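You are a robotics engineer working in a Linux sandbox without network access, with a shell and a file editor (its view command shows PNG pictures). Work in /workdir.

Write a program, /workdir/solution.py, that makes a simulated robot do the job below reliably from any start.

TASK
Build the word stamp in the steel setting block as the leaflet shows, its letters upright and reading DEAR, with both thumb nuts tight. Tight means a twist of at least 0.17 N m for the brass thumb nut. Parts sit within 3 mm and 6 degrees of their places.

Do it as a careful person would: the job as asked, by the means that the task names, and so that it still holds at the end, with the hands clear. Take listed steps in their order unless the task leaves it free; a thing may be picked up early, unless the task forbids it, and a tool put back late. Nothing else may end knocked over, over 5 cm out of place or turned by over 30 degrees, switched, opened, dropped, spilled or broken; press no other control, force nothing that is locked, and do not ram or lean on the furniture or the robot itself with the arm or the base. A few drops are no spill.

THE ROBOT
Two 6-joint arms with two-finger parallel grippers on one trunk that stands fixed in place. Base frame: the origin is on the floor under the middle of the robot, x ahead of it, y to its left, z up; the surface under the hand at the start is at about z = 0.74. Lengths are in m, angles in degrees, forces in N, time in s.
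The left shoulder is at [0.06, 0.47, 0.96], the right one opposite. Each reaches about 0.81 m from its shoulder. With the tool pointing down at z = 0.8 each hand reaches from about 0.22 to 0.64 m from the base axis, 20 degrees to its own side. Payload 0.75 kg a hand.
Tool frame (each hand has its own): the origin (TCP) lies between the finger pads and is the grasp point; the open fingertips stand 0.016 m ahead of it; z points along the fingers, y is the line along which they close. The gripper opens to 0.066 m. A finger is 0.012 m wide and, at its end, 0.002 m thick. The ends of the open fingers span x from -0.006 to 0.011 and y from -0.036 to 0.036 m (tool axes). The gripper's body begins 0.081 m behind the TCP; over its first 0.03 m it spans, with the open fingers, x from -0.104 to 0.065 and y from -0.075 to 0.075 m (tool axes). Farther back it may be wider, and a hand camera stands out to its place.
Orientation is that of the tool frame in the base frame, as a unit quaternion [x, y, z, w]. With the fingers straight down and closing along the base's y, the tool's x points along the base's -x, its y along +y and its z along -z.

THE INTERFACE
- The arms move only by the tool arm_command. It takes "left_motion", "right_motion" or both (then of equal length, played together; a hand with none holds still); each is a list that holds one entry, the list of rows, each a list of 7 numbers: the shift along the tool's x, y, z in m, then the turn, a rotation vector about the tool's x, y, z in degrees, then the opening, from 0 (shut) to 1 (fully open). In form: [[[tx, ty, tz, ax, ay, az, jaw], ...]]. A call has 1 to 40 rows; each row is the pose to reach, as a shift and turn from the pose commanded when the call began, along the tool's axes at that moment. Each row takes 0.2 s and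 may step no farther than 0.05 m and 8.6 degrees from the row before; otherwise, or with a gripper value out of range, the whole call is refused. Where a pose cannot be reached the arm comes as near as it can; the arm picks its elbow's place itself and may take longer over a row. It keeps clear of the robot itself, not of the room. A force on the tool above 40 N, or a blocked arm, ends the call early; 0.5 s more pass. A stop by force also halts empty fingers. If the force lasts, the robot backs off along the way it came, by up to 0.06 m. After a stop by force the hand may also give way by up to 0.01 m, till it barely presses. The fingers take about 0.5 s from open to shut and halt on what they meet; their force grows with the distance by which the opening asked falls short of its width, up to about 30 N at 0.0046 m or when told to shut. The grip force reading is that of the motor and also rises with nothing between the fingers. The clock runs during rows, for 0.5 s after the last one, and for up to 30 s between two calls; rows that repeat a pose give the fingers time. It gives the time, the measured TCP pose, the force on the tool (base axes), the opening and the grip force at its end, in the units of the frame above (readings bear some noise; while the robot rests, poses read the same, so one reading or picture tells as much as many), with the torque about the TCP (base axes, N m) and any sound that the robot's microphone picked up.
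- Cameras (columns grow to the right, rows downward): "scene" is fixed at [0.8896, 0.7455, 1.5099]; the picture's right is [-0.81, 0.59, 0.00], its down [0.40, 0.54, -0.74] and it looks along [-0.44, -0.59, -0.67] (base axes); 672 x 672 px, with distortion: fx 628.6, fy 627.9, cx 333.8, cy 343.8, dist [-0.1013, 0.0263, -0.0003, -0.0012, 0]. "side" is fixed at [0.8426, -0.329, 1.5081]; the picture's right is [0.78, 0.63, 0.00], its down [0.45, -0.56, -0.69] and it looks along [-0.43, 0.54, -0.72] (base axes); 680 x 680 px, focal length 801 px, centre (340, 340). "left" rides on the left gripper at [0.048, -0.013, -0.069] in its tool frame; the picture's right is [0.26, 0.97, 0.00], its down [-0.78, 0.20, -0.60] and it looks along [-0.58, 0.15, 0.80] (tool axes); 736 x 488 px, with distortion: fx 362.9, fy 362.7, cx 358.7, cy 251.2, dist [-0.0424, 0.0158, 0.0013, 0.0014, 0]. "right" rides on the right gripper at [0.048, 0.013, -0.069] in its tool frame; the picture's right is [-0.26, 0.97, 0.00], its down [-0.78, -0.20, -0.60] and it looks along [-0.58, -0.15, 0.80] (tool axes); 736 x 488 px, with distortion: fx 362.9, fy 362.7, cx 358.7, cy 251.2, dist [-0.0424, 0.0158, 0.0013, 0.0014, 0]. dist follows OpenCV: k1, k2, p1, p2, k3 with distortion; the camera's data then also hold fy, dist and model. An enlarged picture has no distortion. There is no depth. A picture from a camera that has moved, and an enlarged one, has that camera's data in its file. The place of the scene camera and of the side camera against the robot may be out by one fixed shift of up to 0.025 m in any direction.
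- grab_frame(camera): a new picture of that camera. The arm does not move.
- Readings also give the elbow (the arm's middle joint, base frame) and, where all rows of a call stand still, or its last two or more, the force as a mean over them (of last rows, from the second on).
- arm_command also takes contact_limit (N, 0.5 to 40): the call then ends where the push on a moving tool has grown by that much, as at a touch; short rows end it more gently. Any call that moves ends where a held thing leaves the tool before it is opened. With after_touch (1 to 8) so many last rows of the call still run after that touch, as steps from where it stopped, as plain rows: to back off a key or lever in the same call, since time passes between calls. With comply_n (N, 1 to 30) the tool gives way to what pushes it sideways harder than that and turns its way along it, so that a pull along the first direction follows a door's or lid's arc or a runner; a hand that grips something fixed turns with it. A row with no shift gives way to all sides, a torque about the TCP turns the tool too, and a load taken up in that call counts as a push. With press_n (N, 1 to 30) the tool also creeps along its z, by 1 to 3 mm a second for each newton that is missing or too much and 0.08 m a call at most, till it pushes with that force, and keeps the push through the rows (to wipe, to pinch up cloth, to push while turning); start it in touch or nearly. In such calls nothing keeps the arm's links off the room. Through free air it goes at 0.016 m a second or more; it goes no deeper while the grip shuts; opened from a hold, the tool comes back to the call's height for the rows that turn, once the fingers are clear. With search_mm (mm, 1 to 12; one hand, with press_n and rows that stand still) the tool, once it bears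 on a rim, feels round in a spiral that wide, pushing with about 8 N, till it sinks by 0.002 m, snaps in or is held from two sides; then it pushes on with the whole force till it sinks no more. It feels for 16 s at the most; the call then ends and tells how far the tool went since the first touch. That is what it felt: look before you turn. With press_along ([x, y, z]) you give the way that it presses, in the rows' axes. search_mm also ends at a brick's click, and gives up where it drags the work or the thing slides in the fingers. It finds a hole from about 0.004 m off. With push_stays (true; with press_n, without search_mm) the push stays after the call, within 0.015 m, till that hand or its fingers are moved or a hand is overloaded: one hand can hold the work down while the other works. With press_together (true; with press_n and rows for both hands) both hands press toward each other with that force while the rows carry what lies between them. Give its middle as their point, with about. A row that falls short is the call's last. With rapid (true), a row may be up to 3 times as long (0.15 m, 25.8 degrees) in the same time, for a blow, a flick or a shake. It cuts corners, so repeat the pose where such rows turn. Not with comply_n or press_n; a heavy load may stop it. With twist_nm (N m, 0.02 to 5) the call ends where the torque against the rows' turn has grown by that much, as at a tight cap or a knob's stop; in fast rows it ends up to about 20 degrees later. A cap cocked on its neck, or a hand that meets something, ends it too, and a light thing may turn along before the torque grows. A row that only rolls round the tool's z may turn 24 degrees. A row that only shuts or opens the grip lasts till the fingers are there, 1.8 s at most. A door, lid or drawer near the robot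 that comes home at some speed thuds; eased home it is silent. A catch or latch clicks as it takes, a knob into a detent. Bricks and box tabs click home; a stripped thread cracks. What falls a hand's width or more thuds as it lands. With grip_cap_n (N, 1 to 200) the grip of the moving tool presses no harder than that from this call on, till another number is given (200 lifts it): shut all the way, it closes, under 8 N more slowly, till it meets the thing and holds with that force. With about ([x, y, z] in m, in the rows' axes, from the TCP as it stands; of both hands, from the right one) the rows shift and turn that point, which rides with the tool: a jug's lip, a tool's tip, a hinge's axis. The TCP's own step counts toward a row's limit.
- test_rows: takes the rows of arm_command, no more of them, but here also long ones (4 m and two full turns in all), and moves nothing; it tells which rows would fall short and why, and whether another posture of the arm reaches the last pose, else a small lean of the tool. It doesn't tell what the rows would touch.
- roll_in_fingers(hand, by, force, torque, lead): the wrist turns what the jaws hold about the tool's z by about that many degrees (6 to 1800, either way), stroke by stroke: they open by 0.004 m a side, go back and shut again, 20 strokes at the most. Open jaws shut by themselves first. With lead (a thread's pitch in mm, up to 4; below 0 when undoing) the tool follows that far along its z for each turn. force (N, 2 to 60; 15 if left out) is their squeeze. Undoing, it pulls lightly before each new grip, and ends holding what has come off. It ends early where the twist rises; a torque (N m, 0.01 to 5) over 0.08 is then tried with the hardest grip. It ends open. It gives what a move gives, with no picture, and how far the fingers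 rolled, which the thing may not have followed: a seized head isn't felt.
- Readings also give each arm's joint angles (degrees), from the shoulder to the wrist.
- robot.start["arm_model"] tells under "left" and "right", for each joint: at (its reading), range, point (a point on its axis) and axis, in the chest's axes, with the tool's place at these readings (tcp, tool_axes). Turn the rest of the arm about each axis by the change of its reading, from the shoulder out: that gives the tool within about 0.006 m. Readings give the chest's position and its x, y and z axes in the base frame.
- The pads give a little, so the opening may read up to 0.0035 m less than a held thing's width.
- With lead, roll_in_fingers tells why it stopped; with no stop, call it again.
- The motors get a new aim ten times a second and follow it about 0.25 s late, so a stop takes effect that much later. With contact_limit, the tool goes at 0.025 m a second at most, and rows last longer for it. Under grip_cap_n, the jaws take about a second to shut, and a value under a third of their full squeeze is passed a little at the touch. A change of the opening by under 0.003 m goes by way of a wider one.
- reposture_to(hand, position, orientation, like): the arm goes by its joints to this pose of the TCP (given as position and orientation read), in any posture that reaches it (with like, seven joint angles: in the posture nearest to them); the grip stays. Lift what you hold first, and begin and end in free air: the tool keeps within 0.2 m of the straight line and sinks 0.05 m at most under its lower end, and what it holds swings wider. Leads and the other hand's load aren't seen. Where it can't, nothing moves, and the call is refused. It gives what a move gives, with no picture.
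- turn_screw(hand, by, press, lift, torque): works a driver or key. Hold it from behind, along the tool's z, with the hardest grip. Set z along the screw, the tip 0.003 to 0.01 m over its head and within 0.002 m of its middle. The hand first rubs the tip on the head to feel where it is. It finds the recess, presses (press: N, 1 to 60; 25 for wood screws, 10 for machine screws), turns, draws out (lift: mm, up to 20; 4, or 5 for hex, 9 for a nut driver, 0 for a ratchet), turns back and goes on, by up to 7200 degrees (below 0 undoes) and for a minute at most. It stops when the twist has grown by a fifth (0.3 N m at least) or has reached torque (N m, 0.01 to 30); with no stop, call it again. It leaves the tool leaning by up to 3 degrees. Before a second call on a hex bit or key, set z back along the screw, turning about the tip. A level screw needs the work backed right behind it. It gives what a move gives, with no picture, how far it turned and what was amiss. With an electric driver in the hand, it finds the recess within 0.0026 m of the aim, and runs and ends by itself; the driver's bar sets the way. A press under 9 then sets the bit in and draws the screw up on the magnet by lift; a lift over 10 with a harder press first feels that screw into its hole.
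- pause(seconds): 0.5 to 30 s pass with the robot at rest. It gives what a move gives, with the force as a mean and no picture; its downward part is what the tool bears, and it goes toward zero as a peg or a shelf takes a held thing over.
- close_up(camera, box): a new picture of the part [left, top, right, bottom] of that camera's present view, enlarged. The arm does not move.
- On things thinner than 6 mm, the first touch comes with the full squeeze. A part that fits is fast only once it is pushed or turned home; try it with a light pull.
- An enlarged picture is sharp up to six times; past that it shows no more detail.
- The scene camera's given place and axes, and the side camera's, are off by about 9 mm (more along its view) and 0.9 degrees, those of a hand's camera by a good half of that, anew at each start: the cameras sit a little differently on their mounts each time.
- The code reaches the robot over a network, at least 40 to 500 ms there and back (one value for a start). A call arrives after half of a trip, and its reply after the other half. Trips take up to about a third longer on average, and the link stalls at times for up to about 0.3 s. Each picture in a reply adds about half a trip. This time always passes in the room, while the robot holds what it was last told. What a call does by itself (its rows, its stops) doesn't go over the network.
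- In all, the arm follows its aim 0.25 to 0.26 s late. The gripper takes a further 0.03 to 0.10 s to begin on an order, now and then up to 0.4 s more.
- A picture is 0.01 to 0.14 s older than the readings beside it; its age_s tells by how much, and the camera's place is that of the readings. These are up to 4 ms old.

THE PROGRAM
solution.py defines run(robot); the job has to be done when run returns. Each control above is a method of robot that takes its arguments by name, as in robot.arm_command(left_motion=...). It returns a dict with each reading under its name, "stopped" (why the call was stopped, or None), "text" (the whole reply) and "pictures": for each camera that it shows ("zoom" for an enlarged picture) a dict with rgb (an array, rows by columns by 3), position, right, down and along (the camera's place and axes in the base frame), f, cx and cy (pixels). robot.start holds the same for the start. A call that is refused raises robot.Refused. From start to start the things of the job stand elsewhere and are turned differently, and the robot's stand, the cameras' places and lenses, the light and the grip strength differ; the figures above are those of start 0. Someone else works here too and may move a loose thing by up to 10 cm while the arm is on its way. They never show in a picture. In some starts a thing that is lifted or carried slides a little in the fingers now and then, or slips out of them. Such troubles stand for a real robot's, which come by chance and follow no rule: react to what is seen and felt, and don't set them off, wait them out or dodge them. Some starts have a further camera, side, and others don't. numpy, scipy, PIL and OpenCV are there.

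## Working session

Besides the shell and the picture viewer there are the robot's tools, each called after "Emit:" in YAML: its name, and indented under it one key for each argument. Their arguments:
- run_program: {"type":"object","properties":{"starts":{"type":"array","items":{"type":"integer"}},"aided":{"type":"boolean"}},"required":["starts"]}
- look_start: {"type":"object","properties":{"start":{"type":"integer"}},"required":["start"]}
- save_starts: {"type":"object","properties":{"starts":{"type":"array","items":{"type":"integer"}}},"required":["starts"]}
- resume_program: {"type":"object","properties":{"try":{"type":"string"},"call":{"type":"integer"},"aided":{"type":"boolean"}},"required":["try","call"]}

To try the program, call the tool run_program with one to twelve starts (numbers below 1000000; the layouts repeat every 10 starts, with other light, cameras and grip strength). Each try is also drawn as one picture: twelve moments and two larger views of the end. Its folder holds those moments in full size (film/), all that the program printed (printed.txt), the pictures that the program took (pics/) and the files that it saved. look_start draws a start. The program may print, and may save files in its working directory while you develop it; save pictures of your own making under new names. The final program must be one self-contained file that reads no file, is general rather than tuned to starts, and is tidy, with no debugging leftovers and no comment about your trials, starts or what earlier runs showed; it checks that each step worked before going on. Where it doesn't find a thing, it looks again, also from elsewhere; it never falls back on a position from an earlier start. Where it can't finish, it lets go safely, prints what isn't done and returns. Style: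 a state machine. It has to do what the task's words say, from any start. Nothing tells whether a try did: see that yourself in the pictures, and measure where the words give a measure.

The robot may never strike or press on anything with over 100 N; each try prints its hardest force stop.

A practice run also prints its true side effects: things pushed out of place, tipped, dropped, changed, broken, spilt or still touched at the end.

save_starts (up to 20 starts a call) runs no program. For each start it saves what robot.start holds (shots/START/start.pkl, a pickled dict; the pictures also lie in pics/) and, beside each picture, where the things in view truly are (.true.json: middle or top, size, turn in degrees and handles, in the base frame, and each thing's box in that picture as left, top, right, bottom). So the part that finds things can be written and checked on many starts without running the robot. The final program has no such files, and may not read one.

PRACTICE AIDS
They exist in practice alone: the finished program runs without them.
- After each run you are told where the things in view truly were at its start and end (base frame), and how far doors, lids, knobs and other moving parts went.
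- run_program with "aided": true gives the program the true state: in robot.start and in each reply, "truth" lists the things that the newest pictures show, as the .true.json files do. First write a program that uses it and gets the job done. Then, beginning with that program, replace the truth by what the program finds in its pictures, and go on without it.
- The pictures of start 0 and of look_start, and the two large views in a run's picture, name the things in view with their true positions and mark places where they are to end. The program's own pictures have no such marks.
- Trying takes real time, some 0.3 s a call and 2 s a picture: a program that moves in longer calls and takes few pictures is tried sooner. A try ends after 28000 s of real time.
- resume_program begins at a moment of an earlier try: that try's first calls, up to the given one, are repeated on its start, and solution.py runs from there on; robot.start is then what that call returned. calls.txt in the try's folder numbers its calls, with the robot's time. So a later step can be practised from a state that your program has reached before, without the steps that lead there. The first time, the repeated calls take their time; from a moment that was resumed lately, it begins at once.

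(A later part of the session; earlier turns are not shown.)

Emit:
run_program:
  starts: [178,180,181,182,183,184,185,186,187,189,190,192]

```text
start 178: the program ran to its end; ended at 1360 s after 613 calls; force stops 0; side effects: none; picture: runs/048_start178/film.png
truly, at the start (base frame, m): steel setting block middle [0.426, 0.14, 0.748], turned -123.0 degrees; letter frame middle [0.292, -0.003, 0.765], turned -77.0 degrees; letter block middle [0.395, 0.329, 0.756], turned 22.0 degrees; letter block middle [0.502, 0.303, 0.756], turned -89.0 degrees; letter block middle [0.32, 0.335, 0.756], turned -1.0 degrees; letter block middle [0.418, 0.258, 0.756], turned 48.0 degrees; red stamp handle middle [0.299, 0.215, 0.768], turned -84.0 degrees; brass thumb nut middle [0.412, 0.015, 0.747], turned -77.0 degrees; brass thumb nut middle [0.517, -0.003, 0.747], turned 36.0 degrees; white end cap middle [0.315, -0.115, 0.75], turned 90.0 degrees; teal cipher disc middle [0.39, -0.105, 0.746], turned 12.0 degrees; steel knurled nut middle [0.312, -0.19, 0.747], turned 90.0 degrees; yellow cipher disc middle [0.47, -0.105, 0.746], turned 137.0 degrees; red cipher disc middle [0.39, -0.185, 0.746], turned -176.0 degrees; stamp leaflet middle [0.367, 0.595, 0.873], turned -91.0 degrees; purple cipher disc middle [0.47, -0.185, 0.746], turned -82.0 degrees
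truly, at the end (base frame, m): steel setting block middle [0.426, 0.14, 0.748], turned -123.0 degrees; letter frame middle [0.426, 0.139, 0.775], turned -124.0 degrees; letter block middle [0.443, 0.166, 0.763], turned -124.0 degrees; letter block middle [0.431, 0.148, 0.763], turned -124.0 degrees; letter block middle [0.42, 0.13, 0.763], turned -124.0 degrees; letter block middle [0.408, 0.113, 0.763], turned -123.0 degrees; red stamp handle middle [0.425, 0.139, 0.807], turned -123.0 degrees; brass thumb nut middle [0.396, 0.094, 0.795], turned -87.0 degrees; brass thumb nut middle [0.455, 0.184, 0.795], turned -83.0 degrees; maple bridge middle [0.33, -0.305, 0.745], turned -87.0 degrees; brass post middle [0.472, -0.441, 0.799], turned 90.0 degrees; green iron foot middle [0.435, -0.305, 0.81], turned -90.0 degrees; steel knurled nut middle [0.312, -0.19, 0.747], turned 90.0 degrees; white cipher disc middle [0.39, -0.455, 0.746], turned -129.0 degrees; brass post middle [0.472, -0.489, 0.799], turned 90.0 degrees; stamp leaflet middle [0.367, 0.595, 0.873], turned -91.0 degrees
truly, parts that move: ink pad lid turns from 0 (shut) to 178 (open) degrees: 178 at the start, 178 to 178 on the way, 178 at the end
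The frame is put in place.
The letter D is put in place.
The letter E is put in place.
The letter A is put in place.
The letter R is put in place.
The handle is put in place.
The first nut is put in place.
The first nut is run down.
set_down: the right arm was stopped: stopped in row 10 (right hand): the held thing left the tool; the commanded pose is now the measured one
The second nut is put in place.
The twist on the second nut reads 0.22 N m, after 264 loose degrees.
The second nut is made snug.
The twist on the first nut reads 0.25 N m, after 342 loose degrees.
The first nut is tightened.
The twist on the second nut reads 0.28 N m, after 12 loose degrees.
The second nut is tightened.
The twist on the first nut reads 0.30 N m, after 0 loose degrees.
The first nut is tightened.

start 180: the program ran to its end; ended at 1444 s after 665 calls; force stops 0; side effects: none; picture: runs/048_start180/film.png
truly, at the start (base frame, m): steel setting block middle [0.481, 0.105, 0.748], turned -102.0 degrees; letter frame middle [0.368, 0.1, 0.765], turned 87.0 degrees; letter block middle [0.478, 0.227, 0.756], turned -171.0 degrees; letter block middle [0.331, -0.166, 0.756], turned -86.0 degrees; letter block middle [0.314, 0.216, 0.756], turned 6.0 degrees; letter block middle [0.297, -0.02, 0.756], turned -150.0 degrees; red stamp handle middle [0.493, -0.062, 0.768], turned 17.0 degrees; brass thumb nut middle [0.442, -0.136, 0.747], turned -88.0 degrees; brass thumb nut middle [0.289, 0.085, 0.747], turned -176.0 degrees; stamp leaflet middle [0.39, 0.479, 0.873], turned -90.0 degrees; teal cipher disc middle [0.39, -0.205, 0.746], turned 12.0 degrees; white end cap middle [0.315, -0.215, 0.75], turned 90.0 degrees; used-up tape core middle [0.545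, 0.22, 0.749], turned 90.0 degrees; yellow cipher disc middle [0.47, -0.205, 0.746], turned 137.0 degrees; pencil middle [0.621, -0.039, 0.827], turned 91.0 degrees; colored pencil middle [0.621, -0.023, 0.827], turned 89.0 degrees
truly, at the end (base frame, m): steel setting block middle [0.471, 0.113, 0.748], turned -102.0 degrees; letter frame middle [0.471, 0.113, 0.775], turned 77.0 degrees; letter block middle [0.478, 0.144, 0.763], turned -102.0 degrees; letter block middle [0.473, 0.123, 0.763], turned -103.0 degrees; letter block middle [0.469, 0.102, 0.763], turned -103.0 degrees; letter block middle [0.464, 0.081, 0.763], turned -103.0 degrees; red stamp handle middle [0.471, 0.113, 0.807], turned 77.0 degrees; brass thumb nut middle [0.483, 0.166, 0.795], turned 85.0 degrees; brass thumb nut middle [0.459, 0.06, 0.796], turned -135.0 degrees; stamp leaflet middle [0.39, 0.479, 0.873], turned -90.0 degrees; steel knurled nut middle [0.312, -0.29, 0.747], turned 90.0 degrees; maple bridge middle [0.33, -0.405, 0.745], turned -87.0 degrees; white end cap middle [0.315, -0.215, 0.75], turned 90.0 degrees; red cipher disc middle [0.39, -0.285, 0.746], turned -176.0 degrees; green iron foot middle [0.435, -0.405, 0.81], turned -90.0 degrees; teal cipher disc middle [0.39, -0.205, 0.746], turned 12.0 degrees
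truly, parts that move: ink pad lid turns from 0 (shut) to 178 (open) degrees: 178 at the start, 178 to 178 on the way, 178 at the end
The frame is put in place.
The letter D is put in place.
pick: the letter E is not where it was
The letter E is put in place.
The letter A is put in place.
The letter R is put in place.
The handle is put in place.
The first nut is put in place.
The first nut is run down.
The second nut is put in place.
The twist on the second nut reads 0.20 N m, after 438 loose degrees.
The second nut is made snug.
The twist on the first nut reads 0.27 N m, after 96 loose degrees.
The first nut is tightened.
The twist on the second nut reads 0.28 N m, after 0 loose degrees.
The second nut is tightened.
The twist on the first nut reads 0.29 N m, after 6 loose degrees.
The first nut is tightened.

start 181: the program ran to its end; ended at 167 s after 98 calls; force stops 0; side effects: none; picture: runs/048_start181/film.png
truly, at the start (base frame, m): steel setting block middle [0.456, 0.107, 0.748], turned -94.0 degrees; letter frame middle [0.28, -0.066, 0.765], turned -71.0 degrees; letter block middle [0.45, -0.036, 0.756], turned 113.0 degrees; letter block middle [0.439, 0.237, 0.756], turned -27.0 degrees; letter block middle [0.49, 0.248, 0.756], turned -174.0 degrees; letter block middle [0.44, 0.286, 0.756], turned -19.0 degrees; red stamp handle middle [0.308, 0.11, 0.768], turned -100.0 degrees; brass thumb nut middle [0.319, 0.267, 0.747], turned -33.0 degrees; brass thumb nut middle [0.372, 0.214, 0.747], turned -50.0 degrees; teal cipher disc middle [0.39, -0.155, 0.746], turned 12.0 degrees; white end cap middle [0.315, -0.165, 0.75], turned 90.0 degrees; yellow cipher disc middle [0.47, -0.155, 0.746], turned 137.0 degrees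; pencil middle [0.621, 0.01, 0.827], turned 91.0 degrees; colored pencil middle [0.621, 0.019, 0.826], turned 90.0 degrees; colored pencil middle [0.621, 0.027, 0.827], turned 89.0 degrees; red cipher disc middle [0.39, -0.235, 0.746], turned -176.0 degrees
truly, at the end (base frame, m): steel setting block middle [0.456, 0.107, 0.748], turned -94.0 degrees; letter frame middle [0.398, 0.106, 0.765], turned -93.0 degrees; letter block middle [0.45, -0.036, 0.756], turned 113.0 degrees; letter block middle [0.439, 0.237, 0.756], turned -27.0 degrees; letter block middle [0.49, 0.248, 0.756], turned -174.0 degrees; letter block middle [0.44, 0.286, 0.756], turned -19.0 degrees; red stamp handle middle [0.308, 0.11, 0.768], turned -100.0 degrees; brass thumb nut middle [0.319, 0.267, 0.747], turned -33.0 degrees; brass thumb nut middle [0.372, 0.214, 0.747], turned -50.0 degrees; maple bridge middle [0.33, -0.355, 0.745], turned -87.0 degrees; steel knurled nut middle [0.312, -0.24, 0.747], turned 90.0 degrees; stamp leaflet middle [0.378, 0.535, 0.873], turned -89.0 degrees; green iron foot middle [0.435, -0.355, 0.81], turned -90.0 degrees; red cipher disc middle [0.39, -0.235, 0.746], turned -176.0 degrees; brass post middle [0.472, -0.491, 0.799], turned 90.0 degrees; white end cap middle [0.315, -0.165, 0.75], turned 90.0 degrees
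insert: the left arm was stopped: stopped in row 21 (left hand): the held thing left the tool; the commanded pose is now the measured one
choose: there is no way to get at the frame
choose: there is no way to get at the frame
choose: there is no way to get at the frame
choose: there is no way to get at the frame
choose: there is no way to get at the frame
choose: there is no way to get at the frame
choose: there is no way to get at the frame
recover: the left arm was stopped: it fell short
choose: there is no way to get at the frame
recover: the left arm was stopped: it fell short
recover: the left arm was stopped: it fell short
choose: there is no way to get at the frame
recover: the left arm was stopped: it fell short
recover: the left arm was stopped: it fell short
recover: the left arm was stopped: it fell short
choose: there is no way to get at the frame
recover: the left arm was stopped: it fell short
recover: the left arm was stopped: it fell short
recover: the left arm was stopped: it fell short
recover: the left arm was stopped: it fell short
choose: there is no way to get at the frame
recover: the left arm was stopped: it fell short
recover: the left arm was stopped: it fell short
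recover: the left arm was stopped: it fell short
Not done: the frame is not put in place.
Not done: the letter D is not put in place.
Not done: the letter E is not put in place.
Not done: the letter A is not put in place.
Not done: the letter R is not put in place.
Not done: the handle is not put in place.
Not done: the first nut is not put in place.
Not done: the first nut is not run down.
Not done: the second nut is not put in place.
Not done: the second nut is not made snug.
Not done: the first nut is not tightened.
Not done: the second nut is not tightened.

start 182: the program ran to its end; ended at 1355 s after 614 calls; force stops 0; side effects: none; picture: runs/048_start182/film.png
truly, at the start (base frame, m): steel setting block middle [0.479, 0.066, 0.748], turned -94.0 degrees; letter frame middle [0.399, 0.099, 0.765], turned -82.0 degrees; letter block middle [0.457, -0.047, 0.756], turned -80.0 degrees; letter block middle [0.48, 0.241, 0.756], turned 49.0 degrees; letter block middle [0.394, 0.221, 0.756], turned 143.0 degrees; letter block middle [0.457, 0.192, 0.756], turned 176.0 degrees; red stamp handle middle [0.315, 0.123, 0.768], turned -101.0 degrees; brass thumb nut middle [0.394, -0.058, 0.747], turned -11.0 degrees; brass thumb nut middle [0.388, -0.124, 0.747], turned -10.0 degrees; white end cap middle [0.315, -0.215, 0.75], turned 90.0 degrees; teal cipher disc middle [0.39, -0.205, 0.746], turned 12.0 degrees; steel knurled nut middle [0.312, -0.29, 0.747], turned 90.0 degrees; yellow cipher disc middle [0.47, -0.205, 0.746], turned 137.0 degrees; red cipher disc middle [0.39, -0.285, 0.746], turned -176.0 degrees; purple cipher disc middle [0.47, -0.285, 0.746], turned -82.0 degrees; stamp leaflet middle [0.367, 0.493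, 0.873], turned -88.0 degrees
truly, at the end (base frame, m): steel setting block middle [0.45, 0.09, 0.748], turned -94.0 degrees; letter frame middle [0.45, 0.09, 0.775], turned -95.0 degrees; letter block middle [0.453, 0.122, 0.763], turned -95.0 degrees; letter block middle [0.451, 0.1, 0.763], turned -95.0 degrees; letter block middle [0.449, 0.079, 0.763], turned -95.0 degrees; letter block middle [0.448, 0.058, 0.763], turned -94.0 degrees; red stamp handle middle [0.451, 0.09, 0.807], turned -95.0 degrees; brass thumb nut middle [0.455, 0.144, 0.795], turned -100.0 degrees; brass thumb nut middle [0.446, 0.036, 0.795], turned -5.0 degrees; stamp leaflet middle [0.367, 0.493, 0.873], turned -88.0 degrees; steel knurled nut middle [0.312, -0.29, 0.747], turned 90.0 degrees; maple bridge middle [0.33, -0.405, 0.745], turned -87.0 degrees; white end cap middle [0.315, -0.215, 0.75], turned 90.0 degrees; red cipher disc middle [0.39, -0.285, 0.746], turned -176.0 degrees; green iron foot middle [0.435, -0.405, 0.81], turned -90.0 degrees; teal cipher disc middle [0.39, -0.205, 0.746], turned 12.0 degrees
truly, parts that move: ink pad lid turns from 0 (shut) to 178 (open) degrees: 178 at the start, 178 to 178 on the way, 178 at the end
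The frame is put in place.
The letter D is put in place.
The letter E is put in place.
The letter A is put in place.
The letter R is put in place.
The handle is put in place.
The first nut is put in place.
The first nut is run down.
The second nut is put in place.
The twist on the second nut reads 0.16 N m, after 372 loose degrees.
The second nut is made snug.
The twist on the first nut reads 0.29 N m, after 228 loose degrees.
The first nut is tightened.
The twist on the second nut reads 0.28 N m, after 0 loose degrees.
The second nut is tightened.
The twist on the first nut reads 0.31 N m, after 0 loose degrees.
The first nut is tightened.

start 183: the program ran to its end; ended at 1415 s after 607 calls; force stops 0; side effects: none; picture: runs/048_start183/film.png
truly, at the start (base frame, m): steel setting block middle [0.485, 0.053, 0.748], turned -107.0 degrees; letter frame middle [0.391, 0.09, 0.765], turned -86.0 degrees; letter block middle [0.406, -0.097, 0.756], turned 71.0 degrees; letter block middle [0.438, 0.228, 0.756], turned -71.0 degrees; letter block middle [0.301, 0.188, 0.756], turned -160.0 degrees; letter block middle [0.491, 0.183, 0.756], turned 107.0 degrees; red stamp handle middle [0.309, 0.091, 0.768], turned 79.0 degrees; brass thumb nut middle [0.356, -0.07, 0.747], turned 106.0 degrees; brass thumb nut middle [0.351, -0.132, 0.747], turned 167.0 degrees; teal cipher disc middle [0.39, -0.205, 0.746], turned 12.0 degrees; white end cap middle [0.315, -0.215, 0.75], turned 90.0 degrees; yellow cipher disc middle [0.47, -0.205, 0.746], turned 137.0 degrees; red cipher disc middle [0.39, -0.285, 0.746], turned -176.0 degrees; purple cipher disc middle [0.47, -0.285, 0.746], turned -82.0 degrees; steel knurled nut middle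 [0.312, -0.29, 0.747], turned 90.0 degrees; pencil middle [0.621, -0.039, 0.827], turned 91.0 degrees
truly, at the end (base frame, m): steel setting block middle [0.463, 0.025, 0.748], turned -107.0 degrees; letter frame middle [0.463, 0.025, 0.775], turned -108.0 degrees; letter block middle [0.472, 0.056, 0.763], turned -108.0 degrees; letter block middle [0.466, 0.035, 0.763], turned -108.0 degrees; letter block middle [0.46, 0.015, 0.763], turned -108.0 degrees; letter block middle [0.453, -0.006, 0.763], turned -108.0 degrees; red stamp handle middle [0.463, 0.025, 0.807], turned 72.0 degrees; brass thumb nut middle [0.479, 0.076, 0.795], turned -49.0 degrees; brass thumb nut middle [0.447, -0.026, 0.795], turned 174.0 degrees; steel knurled nut middle [0.312, -0.29, 0.747], turned 90.0 degrees; stamp leaflet middle [0.387, 0.502, 0.873], turned -90.0 degrees; maple bridge middle [0.33, -0.405, 0.745], turned -87.0 degrees; white end cap middle [0.315, -0.215, 0.75], turned 90.0 degrees; red cipher disc middle [0.39, -0.285, 0.746], turned -176.0 degrees; green iron foot middle [0.435, -0.405, 0.81], turned -90.0 degrees; teal cipher disc middle [0.39, -0.205, 0.746], turned 12.0 degrees
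truly, parts that move: ink pad lid turns from 0 (shut) to 178 (open) degrees: 178 at the start, 178 to 178 on the way, 178 at the end
The frame is put in place.
The letter D is put in place.
pick: the letter E is not where it was
The letter E is put in place.
The letter A is put in place.
The letter R is put in place.
The handle is put in place.
The first nut is put in place.
The first nut is run down.
The second nut is put in place.
The twist on the second nut reads 0.20 N m, after 264 loose degrees.
The second nut is made snug.
The twist on the first nut reads 0.28 N m, after 330 loose degrees.
The first nut is tightened.
The twist on the second nut reads 0.29 N m, after 0 loose degrees.
The second nut is tightened.
The twist on the first nut reads 0.32 N m, after 0 loose degrees.
The first nut is tightened.

start 184: the program ran to its end; ended at 1164 s after 604 calls; force stops 0; side effects: none; picture: runs/048_start184/film.png
truly, at the start (base frame, m): steel setting block middle [0.497, 0.081, 0.748], turned -88.0 degrees; letter frame middle [0.393, 0.024, 0.765], turned -94.0 degrees; letter block middle [0.516, -0.072, 0.756], turned 40.0 degrees; letter block middle [0.369, 0.183, 0.756], turned 25.0 degrees; letter block middle [0.291, 0.137, 0.756], turned -59.0 degrees; letter block middle [0.374, 0.137, 0.756], turned 114.0 degrees; red stamp handle middle [0.312, 0.034, 0.768], turned 63.0 degrees; brass thumb nut middle [0.327, -0.171, 0.747], turned 82.0 degrees; brass thumb nut middle [0.459, -0.1, 0.747], turned 84.0 degrees; used-up tape core middle [0.545, 0.22, 0.749], turned 90.0 degrees; white end cap middle [0.315, -0.215, 0.75], turned 90.0 degrees; stamp leaflet middle [0.377, 0.504, 0.873], turned -91.0 degrees;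 teal cipher disc middle [0.39, -0.205, 0.746], turned 12.0 degrees; ink pad lid middle [0.571, 0.31, 0.743], turned to 178.0 degrees (shut 0.0, open 178.0); steel knurled nut middle [0.312, -0.29, 0.747], turned 90.0 degrees; tape spool middle [0.617, 0.062, 0.784], turned 160.0 degrees
truly, at the end (base frame, m): steel setting block middle [0.47, 0.104, 0.748], turned -88.0 degrees; letter frame middle [0.47, 0.103, 0.775], turned -88.0 degrees; letter block middle [0.469, 0.136, 0.763], turned -88.0 degrees; letter block middle [0.47, 0.114, 0.763], turned -88.0 degrees; letter block middle [0.47, 0.093, 0.763], turned -88.0 degrees; letter block middle [0.471, 0.071, 0.763], turned -88.0 degrees; red stamp handle middle [0.47, 0.104, 0.807], turned 92.0 degrees; brass thumb nut middle [0.468, 0.157, 0.795], turned -172.0 degrees; brass thumb nut middle [0.472, 0.049, 0.795], turned 105.0 degrees; stamp leaflet middle [0.377, 0.504, 0.873], turned -91.0 degrees; steel knurled nut middle [0.312, -0.29, 0.747], turned 90.0 degrees; maple bridge middle [0.33, -0.405, 0.745], turned -87.0 degrees; white end cap middle [0.315, -0.215, 0.75], turned 90.0 degrees; red cipher disc middle [0.39, -0.285, 0.746], turned -176.0 degrees; green iron foot middle [0.435, -0.405, 0.81], turned -90.0 degrees; teal cipher disc middle [0.39, -0.205, 0.746], turned 12.0 degrees
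truly, parts that move: ink pad lid turns from 0 (shut) to 178 (open) degrees: 178 at the start, 178 to 178 on the way, 178 at the end
The frame is put in place.
The letter D is put in place.
The letter E is put in place.
The letter A is put in place.
The letter R is put in place.
The handle is put in place.
The first nut is put in place.
The first nut is run down.
The second nut is put in place.
The twist on the second nut reads 0.16 N m, after 348 loose degrees.
The second nut is made snug.
The twist on the first nut reads 0.30 N m, after 222 loose degrees.
The first nut is tightened.
The twist on the second nut reads 0.31 N m, after 0 loose degrees.
The second nut is tightened.
The twist on the first nut reads 0.28 N m, after 0 loose degrees.
The first nut is tightened.

start 185: the program ran to its end; ended at 1113 s after 564 calls; force stops 0; side effects: none; picture: runs/048_start185/film.png
truly, at the start (base frame, m): steel setting block middle [0.463, 0.152, 0.748], turned -91.0 degrees; letter frame middle [0.363, 0.138, 0.765], turned -86.0 degrees; letter block middle [0.407, -0.083, 0.756], turned 69.0 degrees; letter block middle [0.296, 0.093, 0.756], turned 25.0 degrees; letter block middle [0.427, 0.283, 0.756], turned 115.0 degrees; letter block middle [0.39, 0.24, 0.756], turned 1.0 degrees; red stamp handle middle [0.302, -0.036, 0.768], turned -97.0 degrees; brass thumb nut middle [0.461, 0.028, 0.747], turned -142.0 degrees; brass thumb nut middle [0.367, -0.006, 0.747], turned -155.0 degrees; white end cap middle [0.315, -0.165, 0.75], turned 90.0 degrees; teal cipher disc middle [0.39, -0.155, 0.746], turned 12.0 degrees; used-up tape core middle [0.545, 0.27, 0.749], turned 90.0 degrees; stamp leaflet middle [0.381, 0.551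, 0.873], turned -92.0 degrees; yellow cipher disc middle [0.47, -0.155, 0.746], turned 137.0 degrees; ink pad lid middle [0.571, 0.36, 0.743], turned to 178.0 degrees (shut 0.0, open 178.0); steel knurled nut middle [0.312, -0.24, 0.747], turned 90.0 degrees
truly, at the end (base frame, m): steel setting block middle [0.463, 0.152, 0.748], turned -91.0 degrees; letter frame middle [0.463, 0.152, 0.775], turned -92.0 degrees; letter block middle [0.464, 0.184, 0.763], turned -91.0 degrees; letter block middle [0.463, 0.163, 0.763], turned -92.0 degrees; letter block middle [0.462, 0.141, 0.763], turned -92.0 degrees; letter block middle [0.462, 0.12, 0.763], turned -92.0 degrees; red stamp handle middle [0.463, 0.152, 0.807], turned -92.0 degrees; brass thumb nut middle [0.464, 0.206, 0.795], turned -100.0 degrees; brass thumb nut middle [0.461, 0.098, 0.795], turned -38.0 degrees; maple bridge middle [0.33, -0.355, 0.745], turned -87.0 degrees; steel knurled nut middle [0.312, -0.24, 0.747], turned 90.0 degrees; stamp leaflet middle [0.381, 0.551, 0.873], turned -92.0 degrees; green iron foot middle [0.435, -0.355, 0.81], turned -90.0 degrees; red cipher disc middle [0.39, -0.235, 0.746], turned -176.0 degrees; brass post middle [0.472, -0.491, 0.799], turned 90.0 degrees; white end cap middle [0.315, -0.165, 0.75], turned 90.0 degrees
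truly, parts that move: ink pad lid turns from 0 (shut) to 178 (open) degrees: 178 at the start, 178 to 178 on the way, 178 at the end
The frame is put in place.
The letter D is put in place.
The letter E is put in place.
The letter A is put in place.
The letter R is put in place.
The handle is put in place.
The first nut is put in place.
The first nut is run down.
The second nut is put in place.
The twist on the second nut reads 0.21 N m, after 246 loose degrees.
The second nut is made snug.
The twist on the first nut reads 0.28 N m, after 324 loose degrees.
The first nut is tightened.
The twist on the second nut reads 0.34 N m, after 0 loose degrees.
The second nut is tightened.
The twist on the first nut reads 0.27 N m, after 6 loose degrees.
The first nut is tightened.

start 186: the program ran to its end; ended at 1147 s after 625 calls; force stops 0; side effects: none; picture: runs/048_start186/film.png
truly, at the start (base frame, m): steel setting block middle [0.474, 0.08, 0.748], turned -65.0 degrees; letter frame middle [0.367, 0.163, 0.765], turned -89.0 degrees; letter block middle [0.318, -0.09, 0.756], turned 80.0 degrees; letter block middle [0.312, 0.153, 0.756], turned -144.0 degrees; letter block middle [0.311, 0.249, 0.756], turned -99.0 degrees; letter block middle [0.501, 0.249, 0.756], turned -115.0 degrees; red stamp handle middle [0.292, 0.038, 0.768], turned -107.0 degrees; brass thumb nut middle [0.368, -0.029, 0.747], turned 172.0 degrees; brass thumb nut middle [0.318, -0.164, 0.747], turned -78.0 degrees; white end cap middle [0.315, -0.215, 0.75], turned 90.0 degrees; teal cipher disc middle [0.39, -0.205, 0.746], turned 12.0 degrees; used-up tape core middle [0.545, 0.22, 0.749], turned 90.0 degrees; yellow cipher disc middle [0.47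, -0.205, 0.746], turned 137.0 degrees; stamp leaflet middle [0.387, 0.502, 0.873], turned -90.0 degrees; steel knurled nut middle [0.312, -0.29, 0.747], turned 90.0 degrees; red cipher disc middle [0.39, -0.285, 0.746], turned -176.0 degrees
truly, at the end (base frame, m): steel setting block middle [0.446, 0.106, 0.748], turned -65.0 degrees; letter frame middle [0.446, 0.106, 0.775], turned -66.0 degrees; letter block middle [0.432, 0.135, 0.763], turned -66.0 degrees; letter block middle [0.441, 0.116, 0.763], turned -65.0 degrees; letter block middle [0.45, 0.097, 0.763], turned -66.0 degrees; letter block middle [0.459, 0.077, 0.763], turned -66.0 degrees; red stamp handle middle [0.445, 0.106, 0.807], turned -66.0 degrees; brass thumb nut middle [0.468, 0.057, 0.795], turned 87.0 degrees; brass thumb nut middle [0.423, 0.155, 0.795], turned 130.0 degrees; steel knurled nut middle [0.312, -0.29, 0.747], turned 90.0 degrees; stamp leaflet middle [0.387, 0.502, 0.873], turned -90.0 degrees; maple bridge middle [0.33, -0.405, 0.745], turned -87.0 degrees; white end cap middle [0.315, -0.215, 0.75], turned 90.0 degrees; red cipher disc middle [0.39, -0.285, 0.746], turned -176.0 degrees; green iron foot middle [0.435, -0.405, 0.81], turned -90.0 degrees; teal cipher disc middle [0.39, -0.205, 0.746], turned 12.0 degrees
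truly, parts that move: ink pad lid turns from 0 (shut) to 178 (open) degrees: 178 at the start, 178 to 178 on the way, 178 at the end
The frame is put in place.
The letter D is put in place.
The letter E is put in place.
The letter A is put in place.
The letter R is put in place.
The handle is put in place.
The first nut is put in place.
The first nut is run down.
insert: the left arm was stopped: stopped in row 4 (left hand): the held thing left the tool; the commanded pose is now the measured one
The second nut did not go in.
insert: arm_command was refused: row 1 steps farther than a row can; nothing moved
The second nut is put in place.
The twist on the second nut reads 0.14 N m, after 228 loose degrees.
The second nut is made snug.
The twist on the first nut reads 0.34 N m, after 336 loose degrees.
The first nut is tightened.
The twist on the second nut reads 0.35 N m, after 0 loose degrees.
The second nut is tightened.
The twist on the first nut reads 0.27 N m, after 12 loose degrees.
The first nut is tightened.

start 187: the program ran to its end; ended at 1296 s after 608 calls; force stops 0; side effects: none; picture: runs/048_start187/film.png
truly, at the start (base frame, m): steel setting block middle [0.484, 0.0, 0.748], turned 73.0 degrees; letter frame middle [0.376, -0.012, 0.765], turned -85.0 degrees; letter block middle [0.367, -0.132, 0.756], turned 178.0 degrees; letter block middle [0.457, 0.168, 0.756], turned -2.0 degrees; letter block middle [0.357, 0.22, 0.756], turned 70.0 degrees; letter block middle [0.32, 0.022, 0.756], turned -90.0 degrees; red stamp handle middle [0.298, 0.153, 0.768], turned 98.0 degrees; brass thumb nut middle [0.374, 0.097, 0.747], turned -16.0 degrees; brass thumb nut middle [0.293, -0.093, 0.747], turned 112.0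 degrees; white end cap middle [0.315, -0.215, 0.75], turned 90.0 degrees; teal cipher disc middle [0.39, -0.205, 0.746], turned 12.0 degrees; used-up tape core middle [0.545, 0.22, 0.749], turned 90.0 degrees; yellow cipher disc middle [0.47, -0.205, 0.746], turned 137.0 degrees; steel knurled nut middle [0.312, -0.29, 0.747], turned 90.0 degrees; red cipher disc middle [0.39, -0.285, 0.746], turned -176.0 degrees; tape spool middle [0.617, 0.062, 0.784], turned 160.0 degrees
truly, at the end (base frame, m): steel setting block middle [0.456, 0.018, 0.748], turned 74.0 degrees; letter frame middle [0.456, 0.018, 0.775], turned -106.0 degrees; letter block middle [0.466, 0.049, 0.763], turned -106.0 degrees; letter block middle [0.46, 0.029, 0.763], turned -106.0 degrees; letter block middle [0.453, 0.008, 0.763], turned -106.0 degrees; letter block middle [0.448, -0.013, 0.763], turned -106.0 degrees; red stamp handle middle [0.457, 0.018, 0.807], turned -106.0 degrees; brass thumb nut middle [0.472, 0.07, 0.795], turned -100.0 degrees; brass thumb nut middle [0.441, -0.033, 0.795], turned -73.0 degrees; stamp leaflet middle [0.378, 0.492, 0.873], turned -93.0 degrees; steel knurled nut middle [0.312, -0.29, 0.747], turned 90.0 degrees; maple bridge middle [0.33, -0.405, 0.745], turned -87.0 degrees; white end cap middle [0.315, -0.215, 0.75], turned 90.0 degrees; red cipher disc middle [0.39, -0.285, 0.746], turned -176.0 degrees; green iron foot middle [0.435, -0.405, 0.81], turned -90.0 degrees; teal cipher disc middle [0.39, -0.205, 0.746], turned 12.0 degrees
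truly, parts that move: ink pad lid turns from 0 (shut) to 178 (open) degrees: 178 at the start, 178 to 178 on the way, 178 at the end
The frame is put in place.
The letter D is put in place.
The letter E is put in place.
The letter A is put in place.
The letter R is put in place.
The handle is put in place.
The first nut is put in place.
The first nut is run down.
The second nut is put in place.
The twist on the second nut reads 0.19 N m, after 426 loose degrees.
The second nut is made snug.
The twist on the first nut reads 0.27 N m, after 210 loose degrees.
The first nut is tightened.
The twist on the second nut reads 0.27 N m, after 0 loose degrees.
The second nut is tightened.
The twist on the first nut reads 0.31 N m, after 0 loose degrees.
The first nut is tightened.

start 189: the program ran to its end; ended at 1132 s after 505 calls; force stops 1, the hardest at 49 N; side effects: none; picture: runs/048_start189/film.png
truly, at the start (base frame, m): steel setting block middle [0.455, 0.17, 0.748], turned -90.0 degrees; letter frame middle [0.369, 0.102, 0.765], turned -89.0 degrees; letter block middle [0.516, 0.213, 0.756], turned -138.0 degrees; letter block middle [0.376, 0.332, 0.756], turned 151.0 degrees; letter block middle [0.418, 0.019, 0.756], turned -170.0 degrees; letter block middle [0.492, 0.293, 0.756], turned 28.0 degrees; red stamp handle middle [0.307, 0.214, 0.768], turned -98.0 degrees; brass thumb nut middle [0.383, -0.03, 0.747], turned 19.0 degrees; brass thumb nut middle [0.489, 0.012, 0.747], turned -103.0 degrees; white end cap middle [0.315, -0.115, 0.75], turned 90.0 degrees; teal cipher disc middle [0.39, -0.105, 0.746], turned 12.0 degrees; steel knurled nut middle [0.312, -0.19, 0.747], turned 90.0 degrees; red cipher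 disc middle [0.39, -0.185, 0.746], turned -176.0 degrees; yellow cipher disc middle [0.47, -0.105, 0.746], turned 137.0 degrees; purple cipher disc middle [0.47, -0.185, 0.746], turned -82.0 degrees; stamp leaflet middle [0.367, 0.587, 0.873], turned -94.0 degrees
truly, at the end (base frame, m): steel setting block middle [0.455, 0.17, 0.748], turned -90.0 degrees; letter frame middle [0.404, 0.047, 0.765], turned -166.0 degrees; letter block middle [0.435, 0.054, 0.756], turned -166.0 degrees; letter block middle [0.414, 0.049, 0.756], turned -166.0 degrees; letter block middle [0.394, 0.044, 0.756], turned -166.0 degrees; letter block middle [0.373, 0.039, 0.756], turned -166.0 degrees; red stamp handle middle [0.387, 0.078, 0.796], turned -132.0 degrees; brass thumb nut middle [0.383, -0.03, 0.747], turned 19.0 degrees; brass thumb nut middle [0.454, 0.127, 0.758], turned 29.0 degrees; maple bridge middle [0.33, -0.305, 0.745], turned -87.0 degrees; brass post middle [0.472, -0.441, 0.799], turned 90.0 degrees; green iron foot middle [0.435, -0.305, 0.81], turned -90.0 degrees; steel knurled nut middle [0.312, -0.19, 0.747], turned 90.0 degrees; white cipher disc middle [0.39, -0.455, 0.746], turned -129.0 degrees; brass post middle [0.472, -0.489, 0.799], turned 90.0 degrees; stamp leaflet middle [0.367, 0.587, 0.873], turned -94.0 degrees
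truly, parts that move: ink pad lid turns from 0 (shut) to 178 (open) degrees: 178 at the start, 178 to 178 on the way, 178 at the end
The frame is put in place.
The letter D is put in place.
The letter E is put in place.
The letter A is put in place.
The letter R is put in place.
pick: the handle is not where it was
The handle is put in place.
insert: the setting block is not where it was
The first nut did not go in.
The first nut did not go in.
The first nut did not go in.
set_down: the left arm was stopped: stopped in row 6 (left hand): the force on the tool passed its limit at 49 N (the readings are from after the stop); the commanded pose is now the measured one
set_down: the left arm was stopped: it fell short
recover: the left arm was stopped: it fell short
set_down: the left arm was stopped: it fell short
recover: the left arm was stopped: it fell short
set_down: the left arm was stopped: it fell short
recover: the left arm was stopped: it fell short
set_down: the left arm was stopped: it fell short
recover: the left arm was stopped: it fell short
pick: the first nut is not where it was
verify: the first nut is not where it was left
Not done: the first nut is not put in place.
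Not done: the first nut is not run down.
Not done: the second nut is not put in place.
Not done: the second nut is not made snug.
Not done: the first nut is not tightened.
Not done: the second nut is not tightened.

start 190: the program ran to its end; ended at 1374 s after 664 calls; force stops 0; side effects: none; picture: runs/048_start190/film.png
truly, at the start (base frame, m): steel setting block middle [0.481, 0.105, 0.748], turned -102.0 degrees; letter frame middle [0.368, 0.1, 0.765], turned 87.0 degrees; letter block middle [0.478, 0.227, 0.756], turned -171.0 degrees; letter block middle [0.331, -0.166, 0.756], turned -86.0 degrees; letter block middle [0.314, 0.216, 0.756], turned 6.0 degrees; letter block middle [0.297, -0.02, 0.756], turned -150.0 degrees; red stamp handle middle [0.493, -0.062, 0.768], turned 17.0 degrees; brass thumb nut middle [0.442, -0.136, 0.747], turned -88.0 degrees; brass thumb nut middle [0.289, 0.085, 0.747], turned -176.0 degrees; stamp leaflet middle [0.39, 0.479, 0.873], turned -90.0 degrees; used-up tape core middle [0.545, 0.22, 0.749], turned 90.0 degrees; teal cipher disc middle [0.39, -0.205, 0.746], turned 12.0 degrees; white end cap middle [0.315, -0.215, 0.75], turned 90.0 degrees; ink pad lid middle [0.571, 0.31, 0.743], turned to 178.0 degrees (shut 0.0, open 178.0); yellow cipher disc middle [0.47, -0.205, 0.746], turned 137.0 degrees; pencil middle [0.621, -0.039, 0.827], turned 91.0 degrees
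truly, at the end (base frame, m): steel setting block middle [0.472, 0.112, 0.748], turned -102.0 degrees; letter frame middle [0.473, 0.112, 0.775], turned 78.0 degrees; letter block middle [0.479, 0.144, 0.763], turned -102.0 degrees; letter block middle [0.475, 0.123, 0.763], turned -102.0 degrees; letter block middle [0.47, 0.102, 0.763], turned -102.0 degrees; letter block middle [0.466, 0.081, 0.763], turned -102.0 degrees; red stamp handle middle [0.473, 0.112, 0.807], turned 78.0 degrees; brass thumb nut middle [0.484, 0.165, 0.795], turned -31.0 degrees; brass thumb nut middle [0.461, 0.059, 0.795], turned -173.0 degrees; stamp leaflet middle [0.39, 0.479, 0.873], turned -90.0 degrees; steel knurled nut middle [0.312, -0.29, 0.747], turned 90.0 degrees; maple bridge middle [0.33, -0.405, 0.745], turned -87.0 degrees; white end cap middle [0.315, -0.215, 0.75], turned 90.0 degrees; red cipher disc middle [0.39, -0.285, 0.746], turned -176.0 degrees; green iron foot middle [0.435, -0.405, 0.81], turned -90.0 degrees; teal cipher disc middle [0.39, -0.205, 0.746], turned 12.0 degrees
truly, parts that move: ink pad lid turns from 0 (shut) to 178 (open) degrees: 178 at the start, 178 to 178 on the way, 178 at the end
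The frame is put in place.
The letter D is put in place.
The letter E is put in place.
The letter A is put in place.
pick: the letter R is not where it was
The letter R is put in place.
The handle is put in place.
The first nut is put in place.
The first nut is run down.
The second nut is put in place.
The twist on the second nut reads 0.15 N m, after 414 loose degrees.
The second nut is made snug.
The twist on the first nut reads 0.30 N m, after 216 loose degrees.
The first nut is tightened.
The twist on the second nut reads 0.38 N m, after 0 loose degrees.
The second nut is tightened.
The twist on the first nut reads 0.33 N m, after 0 loose degrees.
The first nut is tightened.

start 192: the program ran to its end; ended at 1275 s after 638 calls; force stops 0; side effects: none; picture: runs/048_start192/film.png
truly, at the start (base frame, m): steel setting block middle [0.479, 0.066, 0.748], turned -94.0 degrees; letter frame middle [0.399, 0.099, 0.765], turned -82.0 degrees; letter block middle [0.457, -0.047, 0.756], turned -80.0 degrees; letter block middle [0.48, 0.241, 0.756], turned 49.0 degrees; letter block middle [0.394, 0.221, 0.756], turned 143.0 degrees; letter block middle [0.457, 0.192, 0.756], turned 176.0 degrees; red stamp handle middle [0.315, 0.123, 0.768], turned -101.0 degrees; brass thumb nut middle [0.394, -0.058, 0.747], turned -11.0 degrees; brass thumb nut middle [0.388, -0.124, 0.747], turned -10.0 degrees; white end cap middle [0.315, -0.215, 0.75], turned 90.0 degrees; teal cipher disc middle [0.39, -0.205, 0.746], turned 12.0 degrees; yellow cipher disc middle [0.47, -0.205, 0.746], turned 137.0 degrees; steel knurled nut middle [0.312, -0.29, 0.747], turned 90.0 degrees; red cipher disc middle [0.39, -0.285, 0.746], turned -176.0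 degrees; pencil middle [0.621, -0.04, 0.827], turned 91.0 degrees; colored pencil middle [0.621, -0.031, 0.826], turned 90.0 degrees
truly, at the end (base frame, m): steel setting block middle [0.453, 0.089, 0.748], turned -94.0 degrees; letter frame middle [0.453, 0.089, 0.775], turned -94.0 degrees; letter block middle [0.455, 0.121, 0.763], turned -95.0 degrees; letter block middle [0.453, 0.1, 0.763], turned -94.0 degrees; letter block middle [0.452, 0.078, 0.763], turned -95.0 degrees; letter block middle [0.45, 0.057, 0.763], turned -94.0 degrees; red stamp handle middle [0.453, 0.089, 0.807], turned -94.0 degrees; brass thumb nut middle [0.457, 0.143, 0.795], turned 8.0 degrees; brass thumb nut middle [0.449, 0.035, 0.795], turned -5.0 degrees; stamp leaflet middle [0.367, 0.493, 0.873], turned -88.0 degrees; steel knurled nut middle [0.312, -0.29, 0.747], turned 90.0 degrees; maple bridge middle [0.33, -0.405, 0.745], turned -87.0 degrees; white end cap middle [0.315, -0.215, 0.75], turned 90.0 degrees; red cipher disc middle [0.39, -0.285, 0.746], turned -176.0 degrees; green iron foot middle [0.435, -0.405, 0.81], turned -90.0 degrees; teal cipher disc middle [0.39, -0.205, 0.746], turned 12.0 degrees
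truly, parts that move: ink pad lid turns from 0 (shut) to 178 (open) degrees: 178 at the start, 178 to 178 on the way, 178 at the end
The frame is put in place.
The letter D is put in place.
The letter E is put in place.
The letter A is put in place.
The letter R is put in place.
The handle is put in place.
The first nut is put in place.
The first nut is run down.
set_down: the right arm was stopped: stopped in row 10 (right hand): the held thing left the tool; the commanded pose is now the measured one
The second nut is put in place.
The twist on the second nut reads 0.28 N m, after 300 loose degrees.
The second nut is made snug.
The twist on the first nut reads 0.29 N m, after 228 loose degrees.
The first nut is tightened.
The twist on the second nut reads 0.30 N m, after 18 loose degrees.
The second nut is tightened.
The twist on the first nut reads 0.27 N m, after 0 loose degrees.
The first nut is tightened.
```

```bash
cd /workdir; cp -r src src_048; wc -l src/*; cat runs/048_start189/printed.txt; echo; cat runs/048_start181/printed.txt; ls runs/048_start189 runs/048_start189/pics | head -100
```

```text
   199 src/a_geom.py
   242 src/b_vision.py
    52 src/c_kin.py
   281 src/d_parts.py
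   143 src/e_belief.py
   208 src/f_eyes.py
   178 src/g_arm.py
   239 src/h_plan.py
   426 src/i_skills.py
   340 src/j_job.py
  2308 total
The frame is put in place.
The letter D is put in place.
The letter E is put in place.
The letter A is put in place.
The letter R is put in place.
pick: the handle is not where it was
The handle is put in place.
insert: the setting block is not where it was
The first nut did not go in.
The first nut did not go in.
The first nut did not go in.
set_down: the left arm was stopped: stopped in row 6 (left hand): the force on the tool passed its limit at 49 N (the readings are from after the stop); the commanded pose is now the measured one
set_down: the left arm was stopped: it fell short
recover: the left arm was stopped: it fell short
set_down: the left arm was stopped: it fell short
recover: the left arm was stopped: it fell short
set_down: the left arm was stopped: it fell short
recover: the left arm was stopped: it fell short
set_down: the left arm was stopped: it fell short
recover: the left arm was stopped: it fell short
pick: the first nut is not where it was
verify: the first nut is not where it was left
Not done: the first nut is not put in place.
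Not done: the first nut is not run down.
Not done: the second nut is not put in place.
Not done: the second nut is not made snug.
Not done: the first nut is not tightened.
Not done: the second nut is not tightened.

insert: the left arm was stopped: stopped in row 21 (left hand): the held thing left the tool; the commanded pose is now the measured one
choose: there is no way to get at the frame
choose: there is no way to get at the frame
choose: there is no way to get at the frame
choose: there is no way to get at the frame
choose: there is no way to get at the frame
choose: there is no way to get at the frame
choose: there is no way to get at the frame
recover: the left arm was stopped: it fell short
choose: there is no way to get at the frame
recover: the left arm was stopped: it fell short
recover: the left arm was stopped: it fell short
choose: there is no way to get at the frame
recover: the left arm was stopped: it fell short
recover: the left arm was stopped: it fell short
recover: the left arm was stopped: it fell short
choose: there is no way to get at the frame
recover: the left arm was stopped: it fell short
recover: the left arm was stopped: it fell short
recover: the left arm was stopped: it fell short
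recover: the left arm was stopped: it fell short
choose: there is no way to get at the frame
recover: the left arm was stopped: it fell short
recover: the left arm was stopped: it fell short
recover: the left arm was stopped: it fell short
Not done: the frame is not put in place.
Not done: the letter D is not put in place.
Not done: the letter E is not put in place.
Not done: the letter A is not put in place.
Not done: the letter R is not put in place.
Not done: the handle is not put in place.
Not done: the first nut is not put in place.
Not done: the first nut is not run down.
Not done: the second nut is not put in place.
Not done: the second nut is not made snug.
Not done: the first nut is not tightened.
Not done: the second nut is not tightened.
runs/048_start189:
calls.txt
film
film.png
pics
printed.txt
solution.py

runs/048_start189/pics:
000_left.json
000_left.png
000_right.json
000_right.png
000_scene.json
000_scene.png
000_side.json
000_side.png
007_left.json
007_left.png
010_left.json
010_left.png
013_left.json
013_left.png
017_right.json
017_right.png
021_right.json
021_right.png
024_right.json
024_right.png
029_left.json
029_left.png
032_left.json
032_left.png
035_left.json
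035_left.png
038_left.json
038_left.png
041_left.json
041_left.png
043_left.json
043_left.png
055_left.json
055_left.png
058_left.json
058_left.png
080_left.json
080_left.png
084_left.json
084_left.png
086_left.json
086_left.png
097_left.json
097_left.png
100_left.json
100_left.png
124_left.json
124_left.png
127_left.json
127_left.png
129_left.json
129_left.png
140_left.json
140_left.png
153_left.json
153_left.png
155_left.json
155_left.png
164_left.json
164_left.png
167_left.json
167_left.png
190_left.json
190_left.png
192_left.json
192_left.png
194_left.json
194_left.png
201_left.json
201_left.png
204_left.json
204_left.png
227_left.json
227_left.png
229_left.json
229_left.png
231_left.json
231_left.png
244_left.json
244_left.png
248_left.json
248_left.png
270_left.json
270_left.png
272_left.json
272_left.png
274_left.json
274_left.png
281_left.json
281_left.png
283_left.json
```

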